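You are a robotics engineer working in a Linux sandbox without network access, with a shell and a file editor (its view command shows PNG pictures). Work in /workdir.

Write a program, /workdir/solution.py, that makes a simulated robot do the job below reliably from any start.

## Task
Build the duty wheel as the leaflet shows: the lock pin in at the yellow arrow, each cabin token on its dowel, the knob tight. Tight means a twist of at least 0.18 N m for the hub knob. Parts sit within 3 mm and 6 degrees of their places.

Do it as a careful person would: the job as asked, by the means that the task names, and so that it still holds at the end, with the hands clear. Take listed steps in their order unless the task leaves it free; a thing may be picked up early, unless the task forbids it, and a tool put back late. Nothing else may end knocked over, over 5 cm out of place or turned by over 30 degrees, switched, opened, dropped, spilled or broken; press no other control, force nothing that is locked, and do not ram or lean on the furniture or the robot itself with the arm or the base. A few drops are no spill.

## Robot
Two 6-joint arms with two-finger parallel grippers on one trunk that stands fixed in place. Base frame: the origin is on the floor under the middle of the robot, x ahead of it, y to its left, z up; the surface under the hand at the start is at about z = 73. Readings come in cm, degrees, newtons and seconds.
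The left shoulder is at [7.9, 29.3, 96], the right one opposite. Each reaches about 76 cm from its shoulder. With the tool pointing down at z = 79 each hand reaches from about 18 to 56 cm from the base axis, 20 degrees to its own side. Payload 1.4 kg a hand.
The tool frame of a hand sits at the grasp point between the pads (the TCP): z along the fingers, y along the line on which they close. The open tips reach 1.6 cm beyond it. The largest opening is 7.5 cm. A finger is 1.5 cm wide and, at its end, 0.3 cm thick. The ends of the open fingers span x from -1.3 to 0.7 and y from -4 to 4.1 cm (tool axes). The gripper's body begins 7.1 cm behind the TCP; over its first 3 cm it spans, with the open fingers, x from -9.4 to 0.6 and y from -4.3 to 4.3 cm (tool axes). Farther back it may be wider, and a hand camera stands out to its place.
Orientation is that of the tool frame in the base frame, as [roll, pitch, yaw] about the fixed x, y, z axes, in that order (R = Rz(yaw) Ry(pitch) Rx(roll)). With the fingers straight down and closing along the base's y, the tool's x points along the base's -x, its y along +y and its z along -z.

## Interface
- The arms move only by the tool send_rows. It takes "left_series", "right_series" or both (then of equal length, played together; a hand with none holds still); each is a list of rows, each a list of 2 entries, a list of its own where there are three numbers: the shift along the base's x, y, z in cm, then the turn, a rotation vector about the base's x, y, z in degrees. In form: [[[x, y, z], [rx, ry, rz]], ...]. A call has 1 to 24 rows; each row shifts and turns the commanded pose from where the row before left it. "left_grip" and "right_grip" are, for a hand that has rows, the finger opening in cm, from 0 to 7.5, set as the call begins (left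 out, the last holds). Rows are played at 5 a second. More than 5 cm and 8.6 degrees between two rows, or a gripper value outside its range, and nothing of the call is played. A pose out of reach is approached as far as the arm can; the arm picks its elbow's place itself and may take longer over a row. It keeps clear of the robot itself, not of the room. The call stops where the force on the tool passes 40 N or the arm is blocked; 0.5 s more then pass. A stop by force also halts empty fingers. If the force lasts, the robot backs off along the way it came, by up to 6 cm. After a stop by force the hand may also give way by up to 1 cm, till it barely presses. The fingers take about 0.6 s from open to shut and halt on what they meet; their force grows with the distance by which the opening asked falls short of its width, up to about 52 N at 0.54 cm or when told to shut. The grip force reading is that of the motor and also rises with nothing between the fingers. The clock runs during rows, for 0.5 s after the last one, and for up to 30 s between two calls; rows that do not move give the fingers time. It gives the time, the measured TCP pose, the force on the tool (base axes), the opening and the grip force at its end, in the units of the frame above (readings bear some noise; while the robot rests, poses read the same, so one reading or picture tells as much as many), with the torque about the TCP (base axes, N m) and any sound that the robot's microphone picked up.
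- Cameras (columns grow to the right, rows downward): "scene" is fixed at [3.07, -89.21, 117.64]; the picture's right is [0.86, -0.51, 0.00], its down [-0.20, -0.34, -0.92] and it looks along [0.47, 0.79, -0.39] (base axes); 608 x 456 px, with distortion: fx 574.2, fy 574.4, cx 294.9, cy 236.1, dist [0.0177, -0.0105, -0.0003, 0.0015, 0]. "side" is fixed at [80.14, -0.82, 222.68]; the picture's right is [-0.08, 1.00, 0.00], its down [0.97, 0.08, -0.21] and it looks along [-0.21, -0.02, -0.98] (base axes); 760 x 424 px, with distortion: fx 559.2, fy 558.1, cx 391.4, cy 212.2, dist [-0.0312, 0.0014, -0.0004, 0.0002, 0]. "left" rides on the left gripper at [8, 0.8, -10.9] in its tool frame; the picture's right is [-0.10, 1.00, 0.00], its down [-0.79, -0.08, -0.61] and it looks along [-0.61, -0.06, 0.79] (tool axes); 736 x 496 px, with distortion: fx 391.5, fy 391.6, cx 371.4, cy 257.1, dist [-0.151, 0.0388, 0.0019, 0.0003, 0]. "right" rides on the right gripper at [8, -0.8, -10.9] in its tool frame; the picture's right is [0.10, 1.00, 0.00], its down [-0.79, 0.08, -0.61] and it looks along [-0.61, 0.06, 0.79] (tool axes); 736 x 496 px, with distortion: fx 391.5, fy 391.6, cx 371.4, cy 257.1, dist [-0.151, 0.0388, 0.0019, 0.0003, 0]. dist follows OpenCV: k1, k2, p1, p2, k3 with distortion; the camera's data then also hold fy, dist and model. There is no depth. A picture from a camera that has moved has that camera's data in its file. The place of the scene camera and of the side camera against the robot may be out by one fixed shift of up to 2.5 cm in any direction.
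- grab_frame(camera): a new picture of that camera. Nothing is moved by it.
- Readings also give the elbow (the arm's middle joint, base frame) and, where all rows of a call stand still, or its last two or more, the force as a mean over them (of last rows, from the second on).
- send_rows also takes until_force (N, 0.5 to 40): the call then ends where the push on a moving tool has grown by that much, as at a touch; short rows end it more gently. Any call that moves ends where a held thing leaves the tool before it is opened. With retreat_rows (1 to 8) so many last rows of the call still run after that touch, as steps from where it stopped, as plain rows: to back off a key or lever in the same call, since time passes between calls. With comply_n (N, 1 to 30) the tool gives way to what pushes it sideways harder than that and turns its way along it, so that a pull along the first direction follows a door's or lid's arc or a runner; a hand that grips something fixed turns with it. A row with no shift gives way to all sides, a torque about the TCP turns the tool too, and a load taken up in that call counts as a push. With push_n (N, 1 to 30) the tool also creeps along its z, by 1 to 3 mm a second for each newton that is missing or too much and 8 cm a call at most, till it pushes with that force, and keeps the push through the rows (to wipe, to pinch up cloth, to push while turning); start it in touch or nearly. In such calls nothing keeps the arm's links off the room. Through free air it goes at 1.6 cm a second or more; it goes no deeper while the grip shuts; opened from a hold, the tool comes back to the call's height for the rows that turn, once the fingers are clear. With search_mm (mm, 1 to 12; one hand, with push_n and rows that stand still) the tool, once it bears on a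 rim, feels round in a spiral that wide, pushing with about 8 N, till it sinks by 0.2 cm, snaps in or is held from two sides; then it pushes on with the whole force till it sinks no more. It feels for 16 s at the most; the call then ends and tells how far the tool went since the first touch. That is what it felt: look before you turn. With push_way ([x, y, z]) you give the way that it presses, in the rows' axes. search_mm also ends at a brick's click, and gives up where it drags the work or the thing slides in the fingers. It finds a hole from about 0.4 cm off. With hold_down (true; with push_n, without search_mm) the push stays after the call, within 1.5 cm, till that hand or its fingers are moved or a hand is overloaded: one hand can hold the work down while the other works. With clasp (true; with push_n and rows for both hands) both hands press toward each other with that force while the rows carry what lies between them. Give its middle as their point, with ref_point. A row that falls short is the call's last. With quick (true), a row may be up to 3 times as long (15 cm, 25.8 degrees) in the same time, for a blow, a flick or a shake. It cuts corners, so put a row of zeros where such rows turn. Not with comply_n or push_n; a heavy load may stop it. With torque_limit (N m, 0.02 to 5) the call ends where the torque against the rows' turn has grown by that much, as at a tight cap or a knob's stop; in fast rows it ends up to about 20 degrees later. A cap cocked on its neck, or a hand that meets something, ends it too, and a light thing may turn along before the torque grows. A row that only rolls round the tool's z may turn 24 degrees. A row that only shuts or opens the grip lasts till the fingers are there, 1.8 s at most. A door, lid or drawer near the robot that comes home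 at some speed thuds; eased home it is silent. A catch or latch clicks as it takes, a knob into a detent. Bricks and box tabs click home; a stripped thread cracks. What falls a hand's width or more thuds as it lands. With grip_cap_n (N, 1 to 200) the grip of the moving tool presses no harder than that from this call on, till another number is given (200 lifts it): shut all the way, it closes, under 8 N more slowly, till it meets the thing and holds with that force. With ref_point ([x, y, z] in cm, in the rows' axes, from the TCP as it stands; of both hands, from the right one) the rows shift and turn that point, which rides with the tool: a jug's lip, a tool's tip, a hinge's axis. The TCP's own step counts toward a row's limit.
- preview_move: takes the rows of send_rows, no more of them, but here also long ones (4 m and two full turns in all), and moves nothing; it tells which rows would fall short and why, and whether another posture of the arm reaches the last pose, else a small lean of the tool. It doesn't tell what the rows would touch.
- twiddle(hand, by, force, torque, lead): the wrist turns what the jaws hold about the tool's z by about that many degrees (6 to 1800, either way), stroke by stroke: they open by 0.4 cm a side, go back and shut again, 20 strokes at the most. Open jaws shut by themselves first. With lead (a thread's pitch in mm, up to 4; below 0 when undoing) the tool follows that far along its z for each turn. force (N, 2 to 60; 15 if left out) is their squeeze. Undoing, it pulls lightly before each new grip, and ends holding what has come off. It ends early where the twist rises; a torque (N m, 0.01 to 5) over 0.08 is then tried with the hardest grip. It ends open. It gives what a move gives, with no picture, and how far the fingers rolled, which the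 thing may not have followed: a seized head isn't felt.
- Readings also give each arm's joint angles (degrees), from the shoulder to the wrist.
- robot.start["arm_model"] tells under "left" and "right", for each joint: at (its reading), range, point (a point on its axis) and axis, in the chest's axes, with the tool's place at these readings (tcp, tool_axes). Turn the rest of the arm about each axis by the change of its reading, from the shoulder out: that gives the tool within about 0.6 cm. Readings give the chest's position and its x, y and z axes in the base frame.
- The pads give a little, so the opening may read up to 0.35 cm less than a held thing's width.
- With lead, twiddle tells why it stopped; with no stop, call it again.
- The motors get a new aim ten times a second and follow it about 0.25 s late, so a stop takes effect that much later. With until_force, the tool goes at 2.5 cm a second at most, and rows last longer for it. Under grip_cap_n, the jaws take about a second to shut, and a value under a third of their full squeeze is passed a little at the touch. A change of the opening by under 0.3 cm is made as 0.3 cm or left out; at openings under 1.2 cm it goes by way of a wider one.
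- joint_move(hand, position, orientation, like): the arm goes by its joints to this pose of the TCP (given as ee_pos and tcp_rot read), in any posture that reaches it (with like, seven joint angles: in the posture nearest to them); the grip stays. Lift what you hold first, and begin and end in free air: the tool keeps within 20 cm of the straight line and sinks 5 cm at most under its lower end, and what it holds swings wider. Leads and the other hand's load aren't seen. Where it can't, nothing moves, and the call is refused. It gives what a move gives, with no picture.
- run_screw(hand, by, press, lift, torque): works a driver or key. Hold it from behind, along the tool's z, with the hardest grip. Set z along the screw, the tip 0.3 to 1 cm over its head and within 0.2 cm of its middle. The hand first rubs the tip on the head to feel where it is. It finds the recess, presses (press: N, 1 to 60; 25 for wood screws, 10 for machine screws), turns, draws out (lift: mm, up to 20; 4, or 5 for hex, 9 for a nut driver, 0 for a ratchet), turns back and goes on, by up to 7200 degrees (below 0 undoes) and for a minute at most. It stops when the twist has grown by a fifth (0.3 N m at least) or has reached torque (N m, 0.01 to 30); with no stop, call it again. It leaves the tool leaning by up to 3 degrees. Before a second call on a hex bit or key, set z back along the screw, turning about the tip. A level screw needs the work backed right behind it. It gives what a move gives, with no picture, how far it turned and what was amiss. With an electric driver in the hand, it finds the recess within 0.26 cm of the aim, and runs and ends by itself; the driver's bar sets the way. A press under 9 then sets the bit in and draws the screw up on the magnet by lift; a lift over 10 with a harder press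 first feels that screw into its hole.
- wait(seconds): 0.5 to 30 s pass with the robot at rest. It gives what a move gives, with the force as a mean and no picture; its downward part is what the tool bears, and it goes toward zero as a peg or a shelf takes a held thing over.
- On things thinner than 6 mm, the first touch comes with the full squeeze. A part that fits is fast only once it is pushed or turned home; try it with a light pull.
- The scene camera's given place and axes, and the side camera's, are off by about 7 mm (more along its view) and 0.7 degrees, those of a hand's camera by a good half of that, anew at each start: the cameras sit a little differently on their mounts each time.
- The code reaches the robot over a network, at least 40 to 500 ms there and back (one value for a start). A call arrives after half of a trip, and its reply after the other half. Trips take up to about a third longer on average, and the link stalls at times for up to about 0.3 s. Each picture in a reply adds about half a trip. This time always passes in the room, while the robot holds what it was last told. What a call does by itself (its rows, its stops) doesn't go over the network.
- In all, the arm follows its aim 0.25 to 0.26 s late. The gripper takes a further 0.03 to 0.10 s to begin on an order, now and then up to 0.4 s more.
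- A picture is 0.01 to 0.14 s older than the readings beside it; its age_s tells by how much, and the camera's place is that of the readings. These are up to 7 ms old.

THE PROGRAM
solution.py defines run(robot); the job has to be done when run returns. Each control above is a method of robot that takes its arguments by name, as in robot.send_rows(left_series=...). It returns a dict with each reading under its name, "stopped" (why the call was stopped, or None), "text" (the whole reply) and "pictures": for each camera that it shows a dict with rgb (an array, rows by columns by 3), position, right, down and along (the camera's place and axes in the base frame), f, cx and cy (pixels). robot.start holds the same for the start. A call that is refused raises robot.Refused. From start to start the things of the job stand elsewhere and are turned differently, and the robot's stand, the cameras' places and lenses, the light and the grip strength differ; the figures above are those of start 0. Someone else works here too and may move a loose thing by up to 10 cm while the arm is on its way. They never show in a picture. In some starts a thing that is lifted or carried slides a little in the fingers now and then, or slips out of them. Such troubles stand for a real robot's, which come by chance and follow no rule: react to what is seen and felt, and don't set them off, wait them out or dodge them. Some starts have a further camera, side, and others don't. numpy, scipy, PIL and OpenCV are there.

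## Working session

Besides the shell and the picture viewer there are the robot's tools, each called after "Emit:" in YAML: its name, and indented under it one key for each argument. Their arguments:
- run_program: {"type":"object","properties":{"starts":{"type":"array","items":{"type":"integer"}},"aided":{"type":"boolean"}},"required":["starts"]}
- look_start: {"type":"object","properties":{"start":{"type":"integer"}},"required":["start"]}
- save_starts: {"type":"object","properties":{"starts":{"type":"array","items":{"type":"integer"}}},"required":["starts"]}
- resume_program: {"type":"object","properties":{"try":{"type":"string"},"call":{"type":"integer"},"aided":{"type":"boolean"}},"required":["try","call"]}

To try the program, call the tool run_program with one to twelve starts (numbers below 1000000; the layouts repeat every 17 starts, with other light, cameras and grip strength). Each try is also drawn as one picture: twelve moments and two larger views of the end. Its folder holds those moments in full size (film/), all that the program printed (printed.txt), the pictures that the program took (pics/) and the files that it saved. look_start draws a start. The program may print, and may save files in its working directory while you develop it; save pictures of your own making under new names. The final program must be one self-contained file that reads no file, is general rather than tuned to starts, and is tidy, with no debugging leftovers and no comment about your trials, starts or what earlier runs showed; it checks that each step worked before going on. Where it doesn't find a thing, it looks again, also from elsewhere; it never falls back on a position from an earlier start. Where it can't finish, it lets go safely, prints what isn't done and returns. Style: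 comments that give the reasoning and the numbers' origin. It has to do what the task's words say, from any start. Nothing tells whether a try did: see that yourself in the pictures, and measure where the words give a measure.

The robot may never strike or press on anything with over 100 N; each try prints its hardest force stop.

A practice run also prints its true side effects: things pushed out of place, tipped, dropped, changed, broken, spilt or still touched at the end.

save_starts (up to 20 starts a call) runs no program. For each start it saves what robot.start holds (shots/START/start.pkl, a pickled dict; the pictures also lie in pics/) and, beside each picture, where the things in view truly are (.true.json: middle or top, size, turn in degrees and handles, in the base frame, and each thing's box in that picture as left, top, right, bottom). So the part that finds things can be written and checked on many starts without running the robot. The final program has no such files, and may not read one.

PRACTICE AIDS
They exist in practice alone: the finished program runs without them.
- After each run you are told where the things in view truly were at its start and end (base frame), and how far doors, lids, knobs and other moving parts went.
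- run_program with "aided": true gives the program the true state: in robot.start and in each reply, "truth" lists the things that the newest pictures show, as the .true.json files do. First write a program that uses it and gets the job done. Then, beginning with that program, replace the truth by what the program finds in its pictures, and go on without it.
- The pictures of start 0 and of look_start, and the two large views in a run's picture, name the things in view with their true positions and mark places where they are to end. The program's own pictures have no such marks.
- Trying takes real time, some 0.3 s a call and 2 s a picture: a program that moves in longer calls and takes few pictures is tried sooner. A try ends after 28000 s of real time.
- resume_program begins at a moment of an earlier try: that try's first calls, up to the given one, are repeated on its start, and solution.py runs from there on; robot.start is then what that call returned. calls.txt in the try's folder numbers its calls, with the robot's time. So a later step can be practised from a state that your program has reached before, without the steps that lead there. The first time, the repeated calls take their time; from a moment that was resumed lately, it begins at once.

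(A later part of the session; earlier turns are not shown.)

```bash
cd /workdir && wc -l src/* w/*.py && cat src/10_base.py src/40_hand.py
```

```text
   119 src/10_base.py
   263 src/20_view.py
   179 src/30_things.py
   237 src/40_hand.py
    69 src/50_calibrate.py
    98 src/60_plan.py
   217 src/70_job.py
   364 src/80_work.py
    84 w/dev.py
    20 w/e1.py
    20 w/e2.py
    38 w/e3.py
    10 w/e4.py
    26 w/e5.py
    29 w/e6.py
    22 w/e7.py
    67 w/harness.py
    17 w/kin0.py
   163 w/mock.py
    12 w/mont.py
    34 w/off.py
    14 w/raw.py
  1613 w/sol.py
    15 w/t1.py
    11 w/t10.py
     8 w/t11.py
    16 w/t12.py
    34 w/t13.py
    10 w/t14.py
    23 w/t15.py
     6 w/t16.py
    16 w/t17.py
    23 w/t18.py
    25 w/t2.py
    41 w/t3.py
    32 w/t4.py
    25 w/t5.py
    20 w/t6.py
     8 w/t7.py
    45 w/t8.py
    17 w/t9.py
   154 w/vis.py
  4244 total
"""Build the duty wheel: spacer, disc, lock pin, six tokens, collar, knob."""
import functools
import itertools

import cv2
import numpy as np
from scipy.optimize import least_squares
from scipy.spatial.transform import Rotation

TABLE = 73.0
UP = np.array([0.0, 0.0, 1.0])


class Trouble(Exception):
    """A step went wrong in a way that a new look and a new attempt may mend."""


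# ---------------------------------------------------------------- rotations

def turn(vector):
    """Matrix of a rotation vector in degrees."""
    return cv2.Rodrigues(np.radians(np.asarray(vector, float)))[0]


def turn_of(matrix):
    """Rotation vector of a matrix, in degrees."""
    return Rotation.from_matrix(matrix).as_rotvec(degrees=True)


def rot_x(a):
    return turn([a, 0, 0])


def rot_y(a):
    return turn([0, a, 0])


def rot_z(a):
    return turn([0, 0, a])


def wrap(angle):
    return (angle + 180) % 360 - 180


def norm(vector):
    return float(np.linalg.norm(vector))


def heading(vector):
    return float(np.degrees(np.arctan2(vector[1], vector[0])))


def angle_between(a, b):
    return float(np.degrees(np.arctan2(norm(np.cross(a, b)), np.dot(a, b))))


def turn_onto(a, b):
    """Smallest rotation that takes the unit vector a to the unit vector b."""
    axis = np.cross(a, b)
    return turn(axis / (norm(axis) + 1e-12) * angle_between(a, b))


# --------------------------------------------------------------- kinematics
# Lengths and ranges are those of robot.start["arm_model"].  The six angles are
# counted alike for both arms: base, shoulder, elbow, wrist pitch, wrist swing, roll.

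SHOULDER = {"left": np.array([6.0, 30.0, 96.0]), "right": np.array([6.0, -30.0, 96.0])}
UPPER_ARM, FOREARM, WRIST, TOOL = 26.4, np.array([24.5, 0, 6.0]), 7.4, np.array([4.4, 0, 16.63])
DOWN = np.diag([-1.0, 1.0, -1.0])
# A few degrees inside the stops, and the elbow 13 degrees short of straight, so that
# there is room for the command to lead the joint by its friction.
Q_LOW = np.array([-100.0, -80.0, 27.0, -83.0, -80.0, -113.0])
Q_HIGH = np.array([100.0, 110.0, 168.0, 83.0, 80.0, 113.0])


def tool_axes(yaw, pitch, roll=0.0):
    """Fingers down, their tips tilted by pitch toward the heading yaw."""
    return rot_z(yaw) @ rot_y(-pitch) @ rot_x(roll) @ DOWN


def forward(side, q):
    slope = q[1] + q[2] - 90
    hand = rot_y(slope + q[3] - 90)
    wrist = rot_y(q[1])[:, 2] * UPPER_ARM + rot_y(slope) @ FOREARM - hand[:, 2] * WRIST + [2, 0, 0]
    base = rot_z(q[0])
    axes = base @ hand @ rot_x(q[4]) @ rot_z(q[5]) @ DOWN
    return SHOULDER[side] + base @ wrist + axes @ TOOL, axes


def inverse(side, place, axes):
    """Joint angles for a tool pose, or None where the arm is too short."""
    wrist = place - axes @ TOOL - SHOULDER[side]
    base = heading(wrist)
    m = rot_z(-base) @ axes @ DOWN
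    hand = np.degrees(np.arctan2(m[0, 2], m[2, 2]))
    swing = np.degrees(np.arcsin(np.clip(-m[1, 2], -1, 1)))
    roll = np.degrees(np.arctan2(m[1, 0], m[1, 1]))
    x, _, z = rot_z(-base) @ wrist + rot_y(hand)[:, 2] * WRIST - [2, 0, 0]
    fore = norm(FOREARM)
    c = (x * x + z * z - UPPER_ARM ** 2 - fore ** 2) / (2 * UPPER_ARM * fore)
    if abs(c) > 1:
        return None
    bend = np.arccos(c)
    shoulder = np.degrees(np.arctan2(x, z) - np.arctan2(fore * np.sin(bend), UPPER_ARM + fore * c))
    elbow = np.degrees(bend + np.arctan2(FOREARM[2], FOREARM[0]))
    return np.array([base, shoulder, elbow, hand - shoulder - elbow + 180, swing, roll])


def jacobian(side, q, point=(0, 0, 0)):
    """Shift (cm) of a point of the tool and the tool's turn (degrees) for a degree of each joint."""
    place, axes = forward(side, q)
    columns = []
    for step in np.eye(6) * 0.01:
        place2, axes2 = forward(side, q + step)
        spin = axes2 @ axes.T
        columns.append(np.r_[place2 - place + (axes2 - axes) @ point,
                             np.degrees([spin[2, 1], spin[0, 2], spin[1, 0]])] / 0.01)
    return np.array(columns).T


# --------------------------------------------------------------------- hand

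# A finger's outline as the hand camera sees it, in tool axes with y from the pad's face.
FINGER = np.array([[0.49, 1.81, -3.59], [0.48, 0.76, -1.04], [0.46, 0.28, 1.7],
                   [0.46, 0.02, 1.76], [-0.9, -0.03, 1.45], [-4.06, 0.13, -2.15]])
TIP = np.array([0.0, 0.0, 1.6])
OPEN = 7.5
# How far (degrees) the command has to lead each joint to move it up or down its range.
# These are first values; each hand goes on to learn its own.
FRICTION = {1: np.array([0.35, 1.3, 0.95, 1.3, 1.0, 0.85]), -1: np.array([0.35, 2.0, 1.05, 1.3, 1.0, 0.85])}
RUN_UP = np.array([0.6, 0.9, 0.9, 0.9, 0.9, 0.9])  # degrees that take up a joint's backlash, with a margin


def lens_mount(side):
    """Place and axes of a hand camera in its tool frame, as drawn."""
    s = 1 if side == "left" else -1
    u, _, vt = np.linalg.svd([[-0.0977 * s, -0.787, -0.6091], [0.9952, -0.0772 * s, -0.06 * s], [0, -0.6121, 0.7908]])
    return np.array([8, 0.8 * s, -10.9]), u @ vt


def finger_marks(view, opening):
    pieces = []
    for s in (1, -1):
        corners = (FINGER + [0, opening / 2, 0]) * [1, s, 1]
        for k, count in ((0, 8), (1, 8), (3, 5), (4, 8)):
            a, b = corners[k:k + 2][::s]
            pieces.append(line(0.88 * a + 0.12 * b, 0.12 * a + 0.88 * b, count))
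    return [Marks(*joined(pieces), -view.lightness(0), 0.12)]


class Hand:
    """One arm: its true pose from readings and calibration, and moves that allow for its friction."""

    def __init__(self, robot, side):
        self.robot, self.side = robot, side
        self.offsets = np.zeros(6)  # true joint angles less the read ones
        self.lens_place, self.lens_axes = lens_mount(side)
        self.gain = None
        self.lead = {way: values.copy() for way, values in FRICTION.items()}
        self.ways = np.ones(6)
        self.note(robot.start)
        self.command, self.astray = forward(side, self.read), False

    def note(self, reply):
        """Take in a reply's readings.  The pose is given in finer steps than the angles, so both are used."""
        a, s = reply[self.side + "_joint angles"], 1 if self.side == "right" else -1
        q = np.array([s * a[0], a[1], a[3], a[4], s * (90 - a[5]), -s * a[6]], float)
        place, axes = forward(self.side, q)
        given = Rotation.from_euler("xyz", reply[self.side + "_tcp_rot"], degrees=True).as_matrix()
        miss = np.r_[reply[self.side + "_ee_pos"] - place, turn_of(given @ axes.T), np.zeros(6)]
        weight = np.r_[[4.0] * 3, [1.0] * 9]
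        slope = np.vstack([jacobian(self.side, q), np.eye(6)])
        self.read = q + np.linalg.lstsq(slope * weight[:, None], miss * weight, rcond=None)[0]
        self.opening = reply[self.side + "_grip_width"]
        self.reply = reply

    @property
    def q(self):
        return self.read + self.offsets

    @property
    def pose(self):
        return Pose(*forward(self.side, self.q))

    def joints_for(self, point, place, axes):
        """True joint angles that bring a point of the tool to a place; None if out of range."""
        q = inverse(self.side, place - axes @ point, axes)
        return q if q is not None and (q > Q_LOW).all() and (q < Q_HIGH).all() else None

    # ---- seeing

    def look(self):
        return self.view_of(self.robot.grab_frame(camera=self.side)["pictures"][self.side], self.q)

    def view_of(self, picture, q):
        tool = Pose(*forward(self.side, q))
        view = View(picture, tool.at(self.lens_place), tool.axes @ self.lens_axes)
        hidden = np.zeros_like(view.hidden)
        corners = np.vstack([FINGER[::-1], [[0.4, 2.6, -4.8], [0.4, 2.7, -6.5], [0.4, -0.1, -6.5], [-8, 0, -6.5]]])
        for s in (1, -1):
            finger = tool.at((corners + [0, self.opening / 2, 0]) * [1, s, 1])
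            for convex in ([1, 2, 3, 4], [0, 1, 4, 5, 8], [0, 5, 6, 7, 8, 9]):
                paint(view, hidden, finger[convex])
        hidden[int(view.project(tool.at([0.4, 0, -5.6]))[1]):] = 1  # the gripper's body
        view.hidden = grown(hidden, 4)
        if self.gain is None:
            self.gain = table_gain(view)
        view.rgb *= self.gain
        view.picture, view.read, view.tool, view.gain = picture, q - self.offsets, tool, self.gain
        return view

    def find_lens(self, pictures):
        """The camera sits some millimetres off its drawn place; the open fingers show by how much."""
        drawn, shifts = lens_mount(self.side), []
        for picture in pictures:
            view = View(picture, *drawn)
            pose = fit(view, Pose([0, 0, 0]), lambda _: finger_marks(view, OPEN),
                       [0.5] * 3 + [1e-3] * 3, (25, 14, 8, 4, 3))
            shifts.append((pose.share, pose.place))
        shifts.sort(key=lambda entry: -entry[0])
        self.lens_place = drawn[0] - np.median([shift for _, shift in shifts[:max(3, len(shifts) // 2)]], axis=0)

    # ---- moving

    def send(self, commands, opening=None, **options):
        """Play true joint angles as rows, one a row, with more in between where a row would be too long."""
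        rows = []
        for q in commands:
            place, axes = forward(self.side, q - self.offsets)
            count = int(max(norm(place - self.command[0]) / 4.9, norm(turn_of(axes @ self.command[1].T)) / 8.4)) + 1
            for left in range(count, 0, -1):
                # Rows are rounded here, so that the command kept here stays that of the robot.
                shift = np.round((place - self.command[0]) / left, 2)
                spin = np.round(turn_of(axes @ self.command[1].T) / left, 1)
                rows.append([shift.tolist(), spin.tolist()])
                self.command = self.command[0] + shift, turn(spin) @ self.command[1]
        if opening is not None:
            options[self.side + "_grip"] = float(np.clip(opening, 0, OPEN))
        for first in range(0, len(rows), 24):
            self.note(self.robot.send_rows(**{self.side + "_series": rows[first:first + 24]}, **options))
            if self.reply["stopped"] or "out of reach" in self.reply["text"]:
                self.command, self.astray = forward(self.side, self.read), True
                raise Trouble(f"the {self.side} arm was stopped: {self.reply['stopped'] or 'out of reach'}")

    @property
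    def rest(self):
        """The command in the middle of each joint's dead band, where nothing drives it."""
        return self.q + (FRICTION[1] - FRICTION[-1]) / 2

    def leads(self, ways):
        return np.where(ways > 0, self.lead[1], -self.lead[-1])

    def follow(self, path, opening=None, **options):
        """Follow true joint angles, each joint led by as much as its friction holds it back."""
        path = np.array(path)
        ways = np.zeros_like(path)
        for joint in range(6):
            # A joint is only driven while it has 0.15 degrees or more to go in one direction.
            steps = np.diff(np.r_[self.q[joint], path[:, joint]])
            row = 0
            for way, run in itertools.groupby(np.sign(steps)):
                count = len(list(run))
                ways[row:row + count, joint] = way * (abs(steps[row:row + count].sum()) > 0.15)
                row += count
        slack = self.rest - self.q
        leads = np.where(ways != 0, self.leads(ways), slack)
        self.send([self.rest + 0.8 * (leads[0] - slack), *(path + leads), path[-1] + leads[-1]], opening, **options)

    def glide(self, q, opening=None):
        """Go straight through joint space, slowing at both ends."""
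        self.follow(joint_path(self.side, self.q, q), opening)

    def reach(self, point, place, axes):
        """Like joints_for, but up to the very limits: for poses near one that was planned."""
        q = inverse(self.side, place - axes @ point, axes)
        if q is None:
            raise Trouble("a place is out of reach")
        return q

    def slide(self, point, place, axes=None, step=1.5, spin_step=7.5, **options):
        """Take a point of the tool along a straight line, by step (cm) and spin_step (degrees) a row at most."""
        start = self.pose
        spin = np.zeros(3) if axes is None else turn_of(axes @ start.axes.T)
        way = place - start.at(point)
        self.follow([self.reach(point, start.at(point) + way * part, turn(spin * part) @ start.axes)
                     for part in eased(max(norm(way) / step, norm(spin) / spin_step))], **options)

    def lower(self, point, place, axes, rise, sink=0.0, learn=False):
        """Bring a point of the tool down to a place from so high above it, and on by sink.

        Friction leaves a joint anywhere in a band of 1 to 3 degrees, but the same run-up
        leaves the fingertips at the same spot to half a millimetre.  So every joint gets a
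        run-up, and in free air (learn) its shortfall is added to its lead for the next time.
        """
        end = self.reach(point, place, axes)
        # A nearly straight elbow only lands true if it is still opening, so that arm comes in aslant.
        slant = UP - rot_z(end[0]) @ [0.35, 0, 0] * (end[2] < 46)

        def joints(height):
            return self.reach(point, place + height * (slant if height > 0 else UP), axes)

        # Joints that the way down hardly turns keep their direction from the last time.
        # They are set back, and catch up in its first 1.2 cm.
        last = end - joints(1.5)
        ways = self.ways = np.where(np.abs(last) > 0.15, np.sign(last), self.ways)
        setback = -ways * np.maximum(RUN_UP - ways * last, 0)
        top = joints(rise) + setback
        there, ahead = self.leads(top - self.q), self.leads(ways)
        rows = [q + there for q in joint_path(self.side, self.q, top)]
        rows += [top + there + share * (ahead - there) for share in (0, 0.4, 0.7, 0.9)]
        rows += [joints(rise - way) + setback * max(1 - way / 1.2, 0) + ahead
                 for way in (rise + sink) * eased((rise + sink) / 0.7)]
        self.send(rows + rows[-1:])
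        if learn:
            # Half of a small miss is chance; a large one comes from the new posture or load.
            share = np.interp(norm(place - self.pose.at(point)), [0.1, 0.3], [0.55, 0.9])
            for way in (1, -1):
                lead = self.lead[way] + (ways == way) * way * share * (end - self.q)
                self.lead[way] = np.clip(lead, FRICTION[way] - 1.3, FRICTION[way] + 1.3)

    def grip(self, opening, rows=4, **options):
        """Open or shut the fingers with the arm at rest."""
        self.send([self.rest] * rows, opening, **options)

    def regain(self):
        """After a stop the robot's command is only roughly known; a move to a given pose sets it anew."""
        place, axes = forward(self.side, self.rest - self.offsets)
        angles = Rotation.from_matrix(axes).as_euler("xyz", degrees=True).round(1)
        self.note(self.robot.joint_move(hand=self.side, position=place.round(2).tolist(), orientation=angles.tolist(),
                                        like=list(self.reply[self.side + "_joint angles"])))
        self.command = place.round(2), Rotation.from_euler("xyz", angles, degrees=True).as_matrix()
        self.lead = {way: values.copy() for way, values in FRICTION.items()}
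        self.astray = False


def eased(rows):
    """Shares of a way, row by row: as fast as if it took so many rows, but gentle at both ends."""
    count = int(np.ceil(rows)) + 2
    speed = np.minimum(np.minimum(np.arange(count) + 1, np.arange(count)[::-1] + 0.5) / 2, 1)
    return np.cumsum(speed) / speed.sum()


def joint_path(side, a, b):
    stops = [forward(side, a + (b - a) * part) for part in np.linspace(0, 1, 6)]
    rows = max(max(norm(q[0] - p[0]) / 4, norm(turn_of(q[1] @ p[1].T)) / 7.5) for p, q in zip(stops, stops[1:])) * 5
    return [a + (b - a) * part for part in eased(rows)]


def table_gain(view):
    """Factors that bring the table, the commonest tan colour in front of the robot, to TABLE_RGB."""
    colours, seen = view.plan(view.rgb, TABLE)
    colours = colours[seen & (np.abs(GRID[..., 1]) < 50) & (GRID[..., 0] > 20) & (GRID[..., 0] < 75)]
    r, g, b = colours.T
    tan = colours[(r > 1.05 * g) & (r < 1.5 * g) & (r > 1.3 * b)]
    return np.float32(TABLE_RGB / np.median(tan, axis=0)) if len(tan) else np.ones(3, np.float32)
```

```bash
cd /workdir && cat src/60_plan.py src/70_job.py
```

```text
# ----------------------------------------------------------------- planning

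class Solid:
    """An upright prism over a convex outline: something that the hand has to keep clear of."""

    def __init__(self, corners, top, taper=0.0):
        hull = cv2.convexHull(np.float32(corners)[:, :2].copy())[:, 0].astype(float)
        sides = np.roll(hull, -1, 0) - hull
        self.normals = sides[:, ::-1] * [1, -1] / np.linalg.norm(sides, axis=1, keepdims=True)
        self.distances = (self.normals * hull).sum(1)
        self.top, self.taper = top, taper

    def gap(self, points):
        beside = (points[:, :2] @ self.normals.T - self.distances).max(1) + self.taper * (points[:, 2] - TABLE)
        return float(np.maximum(beside, points[:, 2] - self.top).min())


def round_solid(pose, profile):
    return Solid(pose.at(lathe(profile, count=12)), pose.place[2] + profile[-1][1])


def slab(near, far, top):
    return Solid([[near, -99], [far, -99], [far, 99], [near, 99]], top)


# The deck that the arms stand on and the arms' bases, with the margin that preview_move shows the robot to keep.
BODY = [slab(-20, 16.3, 84.8), slab(-20, 12.5, 100)]


@functools.lru_cache(maxsize=64)
def hand_points(opening):
    """Points on fingers, gripper body and camera, in tool axes."""
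    points = []
    for z in (1.7, 1.0, 0.3, -0.4, -1.1, -2.2, -3.6, -5.0, -6.5):
        thick = np.interp(-z, [-1.7, 1.04, 3.59, 4.8], [0.3, 0.8, 1.8, 2.6])
        back = np.interp(-z, [-1.7, -1.45, 2.15, 6.5], [-0.2, -0.9, -4.1, -8])
        for x, y in ((0.5, 0), (0.5, thick), (0.25 + back / 2, 0), (0.25 + back / 2, thick), (back, 0), (back, 0.4)):
            points += [(x, s * (y + opening / 2), z) for s in (1, -1)]
    points += itertools.product((-9.4, -4.4, 0.6), (-5, -2.5, 0, 2.5, 5), (-7.1, -12))
    camera = [(2, -9.6), (4, -10.5), (6.3, -10.5), (8, -10.5), (9.7, -9.5), (11.1, -11.4), (7.7, -14)]
    return np.array(points + [(x, y, z) for x, z in camera for y in (-2.9, -1, 1, 2.9)], float)


class Grasp:
    """How a part stands in a hand that is pitched forward, and so has to be pitched to set it down."""

    # Width between the pads, opening to pass over it, and the fingertips' height over the part's foot.
    # The tips go as low as a thin part needs; on the pin they stay above the top of its holder.
    SIZES = {**{name: (4.2, 5.8, 0.35) for name in TOKENS},
             "spacer": (5.0, 6.6, 0.15), "collar": (2.8, 4.4, 0.15), "knob": (3.4, 5.0, 0.45),
             "disc": (3.2, 5.0, 1.15), "pin": (1.8, 3.6, 3.8)}

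    def __init__(self, hand, name, pitch):
        self.hand, self.name, self.pitch = hand, name, pitch
        self.width, self.opening, self.height = self.SIZES[name]
        up = self.axes(0).T @ UP
        # The part's axis crosses the middle of the pad's end; the more the hand is pitched, the
        # nearer that has to be to the corner which then hangs lowest.
        through = TIP + [-0.2 + 0.012 * min(pitch, 47), 0, 0]
        self.foot = through - up * (((through - FINGER) @ up).max() + self.height)
        self.held = None  # the part's pose in the tool frame, while it is in the fingers

    def axes(self, yaw):
        return tool_axes(yaw, self.pitch)

    @property
    def rise(self):
        """Height from which the open fingers come down, clear of the part's top while they still sway."""
        return max(HEIGHT[self.name] - self.height + 1.3, 2.5)

    def stance(self, place, yaw, solids, opening, rise):
        """Cost of holding the part at this place with the hand at this yaw; infinite if it cannot."""
        axes = self.axes(yaw)
        low = self.hand.joints_for(self.foot, place, axes)
        if low is None or self.hand.joints_for(self.foot, place + rise * UP, axes) is None:
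            return np.inf
        points = (hand_points(opening) - self.foot) @ axes.T + place
        # What is behind the fingers gets 0.7 cm more room, for it sways more and is not seen.
        points[:, 2] -= 0.7 * (hand_points(opening)[:, 2] < -4)
        room = min(solid.gap(points) for solid in solids)
        if room < 0.05 or points[:, 2].min() < TABLE - 0.3:
            return np.inf
        near_limit = np.maximum(8 - np.minimum(low - Q_LOW, Q_HIGH - low), 0).sum()
        stretch = max(62 - low[2], 0) / 25  # a straight arm aims worse
        aside = wrap(yaw - bearing(self.hand.side, place)) / 70
        return aside ** 2 + 3 * max(1 - room, 0) ** 2 + 0.04 * near_limit + stretch ** 2

    def stances(self, place, solids, opening, rise):
        """Cost and yaw of all stances that serve, cheapest first."""
        yaws = bearing(self.hand.side, place) + np.arange(-100, 101, 10)
        costs = [self.stance(place, yaw, solids, opening, rise) for yaw in yaws]
        return sorted((cost, yaw) for cost, yaw in zip(costs, yaws) if cost < np.inf)


# Leaning back gets the camera clear of the deck; leaning forward adds reach, until it would touch the table.
PITCHES = (-30, -15, 0, 8, 15, 20, 25, 30, 35, 40, 44, 47, 54, 60)


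# ------------------------------------------------------------------ the job

ORDER = ["spacer", "disc", "pin", *TOKENS, "collar", "knob"]
# Over the board's top: where each part's foot ends, and the top of the peg or hole that takes it.
SEAT = {**{name: 1.7 for name in TOKENS}, "spacer": 0.0, "disc": 0.9, "pin": -0.9, "collar": 3.3, "knob": 4.1}
ENTRY = {**{name: 2.58 for name in TOKENS}, "spacer": 5.05, "disc": 5.05, "pin": 1.7, "collar": 5.05, "knob": 5.05}
STEP = 4.0  # where the stud's threaded end widens into its shank
# Spots (x, y) and yaws for the hand cameras, chosen so that their pictures together cover the table.
SWEEP = {"left": [(34, 22, 60), (46, 42, 60), (66, 30, 0), (34, 26, 0), (46, 14, -60), (46, 42, -90)],
         "right": [(66, -30, 60), (46, -42, 60), (46, -30, -60), (26, -30, -60), (50, -42, -90)]}


class Table:
    """What is known of the things on the table, and the looking that keeps it up to date."""

    def __init__(self, robot):
        self.robot = robot
        self.hands = [Hand(robot, "left"), Hand(robot, "right")]
        self.board = None
        self.disc = Pose([0, 0, SEAT["disc"]])  # in the board's frame, once it is on the stud
        self.loose, self.built = {}, []
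        self.leaflet = None
        self.bare = np.zeros(GRID.shape[:2], bool)

    # ---- the first look round

    def survey(self):
        rough = find_board(fixed_view(self.robot.grab_frame(camera="scene")["pictures"]["scene"]))
        middle = rough.place if rough else np.array([50, 0, BOARD_TOP])  # else look straight ahead
        shots, sightings = [], []
        self.hands[1].glide(PARK["right"])
        for hand in self.hands:
            places = [(middle, *angles) for angles in BOARD_VIEWS]
            places += [([x, y, TABLE], 40, yaw) for x, y, yaw in SWEEP[hand.side]]
            own = []
            for q in (viewpoint(hand, *place) for place in places):
                if q is not None:
                    hand.glide(q)
                    own.append(hand.look())
            hand.glide(PARK[hand.side])
            hand.find_lens([view.picture for view in own])
            hand.gain = hand.gain * np.median([table_gain(view) for view in own], axis=0)
            board = None
            for view in own:
                shots.append((hand, view.picture, view.read))
                view = hand.view_of(view.picture, view.read)
                seen = fit_board(view, board) if board else search_board(view)
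                if seen and seen.share > 0.8 and seen.count > 200:
                    board = seen
                    sightings.append((hand, view.read, view.tool.inverse() * seen))
            if sum(entry[0] is hand for entry in sightings) < 3:
                raise Trouble(f"the {hand.side} camera did not find the board")
        self.board, misses = calibrate(self.hands, sightings)
        trace("calibration", len(misses), (misses * ([0.1] * 3 + [0.2] * 3)).std(0), self.board.place, self.board.yaw)
        views = [hand.view_of(picture, read + hand.offsets) for hand, picture, read in shots]
        for name in ORDER:
            self.note_best(name, views)
        self.map_table(views)

    def note_best(self, name, views):
        """Believe the clearest and nearest sight of a part."""
        found = [(pose.score - 0.002 * norm(pose.place - view.place), pose) for view in views
                 for pose in self.spot(view, name)]
        if found:
            self.loose[name] = max(found, key=lambda entry: entry[0])[1]
        return bool(found)

    def spot(self, view, name):
        """Clear sights of a part; shadows, print and other things of its colour score 0.6 at most."""
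        found = [spot_disc(view)] if name == "disc" else spot_parts(view, name)
        return [pose for pose in found if pose and pose.score > 0.72]

    def refresh(self, view):
        """Someone may have moved the loose parts: note those that are now seen elsewhere nearby."""
        for name, last in self.loose.items():
            for pose in self.spot(view, name)[:1]:
                if 1.5 < norm(pose.place - last.place) < 16 and norm(pose.place - view.place) < 45:
                    trace("moved", name, last.place, pose.place)
                    self.loose[name] = pose

    def search(self, name, near):
        """Look for a part round the given place, then over the whole table."""
        spots = []
        if near is not None:
            hand = min(self.hands, key=lambda hand: norm(near - SHOULDER[hand.side]))
            rounds = [(0, 0, 0), (-8, 0, 0), (8, 0, 0), (0, 0, 70), (0, 0, -70)]
            spots += [(hand, [near[0] + x, near[1] + y, TABLE], 34, yaw) for x, y, yaw in rounds]
        for hand in self.hands[::-1 if name in ("disc", "pin") else 1]:
            spots += [(hand, [x, y, TABLE], 40, yaw) for x, y, yaw in SWEEP[hand.side]]
            spots += [(hand, self.board.place, 34, yaw) for yaw in (50, -50)]
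        for hand, *spot in spots:
            q = viewpoint(hand, *spot)
            if q is not None:
                self.give_way_to(hand)
                self.travel(hand, q, OPEN)
                view = hand.look()
                keep("search " + name, view)
                self.refresh(view)
                if self.note_best(name, [view]):
                    return
        raise Trouble(f"the {name} is nowhere to be seen")

    def map_table(self, views):
        """Where the table is bare, and where the leaflet stands: the largest white patch beside the board."""
        count, paper, table = np.zeros((3, *GRID.shape[:2]))
        for view in views:
            white, seen = view.plan(view.mask("paper"), TABLE)
            count += seen
            paper += seen * white
            table += seen * view.plan(view.mask("table"), TABLE)[0]
        self.bare = table > 0.5 * count + 0.1
        white = (paper > 0.4 * count + 0.1) & (table < 0.2 * count)
        white &= np.linalg.norm(GRID[..., :2] - self.board.place[:2], axis=-1) < 45
        if "disc" in self.loose:
            white &= np.linalg.norm(GRID[..., :2] - self.loose["disc"].place[:2], axis=-1) > 12
        _, labels, stats, _ = cv2.connectedComponentsWithStats(
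            cv2.morphologyEx(np.uint8(white), cv2.MORPH_OPEN, np.ones((3, 3))))
        if len(stats) > 1:
            cells = GRID[labels == 1 + stats[1:, cv2.CC_STAT_AREA].argmax()]
            self.leaflet = Solid(cells, TABLE + 27, taper=0.3)  # it leans back

    def clear_spots(self, name):
        """Bare places in easy reach where a part can be set down for a new grip."""
        radius = PROFILE[name][0][0] + 2.5
        size = 2 * int(radius / CELL) + 1
        bare = cv2.erode(np.uint8(self.bare), cv2.getStructuringElement(cv2.MORPH_ELLIPSE, (size, size)))
        places = GRID[::4, ::4][bare[::4, ::4] > 0] + TABLE * UP
        solids = [solid for solid in self.solids(name) if solid not in BODY]
        places = [place for place in places if place[0] > 26 and min(solid.gap(place[None] - UP) for solid in solids) > 0
                  and np.abs(self.board.local(place)[:2]).max() > 15 + radius
                  and all(norm(place - pose.place) > radius + PROFILE[other][0][0] + 1
                          for other, pose in self.loose.items() if other != name)]
        spots = []
        for place in sorted(places, key=lambda place: max(norm(place - shoulder) for shoulder in SHOULDER.values())):
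            if all(norm(place - other) > 7 for other in spots):
                spots.append(place)
        return spots[:8]

    # ---- the wheel as it grows

    def seat(self, name):
        """Where a part's foot belongs, in the board's frame."""
        middle = self.disc.at(dowel_of(name)) if name in TOKENS else self.disc.at(LOCK) if name == "pin" else (0, 0)
        return np.array([middle[0], middle[1], SEAT[name]])

    def solids(self, but=None):
        corners = self.board.at([[x, y, 0] for x in (-15, 15) for y in (-15, 15)])
        solids = BODY + [Solid(corners, BOARD_TOP - 0.3)] + [self.leaflet] * (self.leaflet is not None)
        if but not in ("spacer", "disc", "collar", "knob"):
            solids.append(round_solid(self.board, STUD))
        poses = {**self.loose, **{name: self.board * Pose(self.seat(name)) for name in self.built}}
        for name, pose in poses.items():
            if name == "disc":
                solids += [round_solid(pose, HUB)] * (but not in ("disc", "collar"))
                solids += [round_solid(pose, [(10, 0.5)])] * (but != "disc")
            elif name != but:
                solids.append(round_solid(pose, PROFILE[name]))
        return solids

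    def wheel_marks(self, view, pose):
        """Marks of board and disc as one body, less those that the parts on it hide."""
        hidden = self.hidden_by_parts(view, pose)
        if "disc" not in self.built:
            return [marks.without(view, pose, hidden) for marks in board_marks(view, pose)]
        under = np.maximum(hidden, grown(silhouette(view, pose * self.disc, PROFILE["disc"]), 3))
        return ([marks.without(view, pose, under) for marks in board_marks(view, pose)]
                + [marks.moved(self.disc).without(view, pose, hidden) for marks in disc_marks(view, pose * self.disc)])

    def hidden_by_parts(self, view, pose, but=None):
        hidden = np.zeros_like(view.hidden)
        for name in self.built:
            if name != but and name != "disc" and (name != "spacer" or "disc" not in self.built):
                paint(view, hidden, pose.at(self.seat(name) + lathe(PROFILE[name], count=16)))
        return grown(hidden, 3)

    def locate(self, view, covered=None):
        """Fit the wheel to a view; the board is loose and may have been shifted."""
        pose = fit(view, self.board, lambda pose: self.wheel_marks(view, pose),
                   [0.6, 0.6, 0.25, 0.4, 0.4, 1.5], (14, 9, 6, 4, 2.5, 2), covered)
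        keep("wheel", view, pose)
        if pose.share < 0.6 or pose.count < 30:
            raise Trouble("the board is not where it was")
        self.board = Pose([*pose.place[:2], BOARD_TOP], rot_z(pose.yaw))
        return pose

    # ---- getting about

    def park(self, hand):
        if np.abs(hand.q - PARK[hand.side]).max() > 8:
            self.travel(hand, PARK[hand.side])

    def travel(self, hand, q, opening=None, load=None, but=None):
        """Glide to q, by way of poses drawn up toward the parked one if the straight way is not clear."""
        points = hand_points(max(hand.opening, opening or 0))
        if load is not None:
            points = np.vstack([points, load])
        solids = self.solids(but) + [slab(0, 99, TABLE + 2.8)]  # with the pin's holder, which is not looked for

        def room(path):
            return min(solid.gap(Pose(*forward(hand.side, q)).at(points)) for q in path for solid in solids)

        def drawn_up(q, share):
            return q + share * (PARK[hand.side] - q) * [0, 1, 1, 1, 1, 0]

        wanted, paths = min(2.0, room([hand.q, q]) - 0.3), []
        for share in (0, 0.12, 0.25, 0.5, 1):
            stops = [hand.q, drawn_up(hand.q, share), drawn_up(q, share), q] if share else [hand.q, q]
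            path = [step for a, b in zip(stops, stops[1:]) for step in joint_path(hand.side, a, b)]
            paths.append((room(path), path))
            if paths[-1][0] > wanted:
                break
        hand.follow(max(paths, key=lambda entry: entry[0])[1], opening)

    def give_way_to(self, hand):
        self.park(self.hands[1 - self.hands.index(hand)])
```

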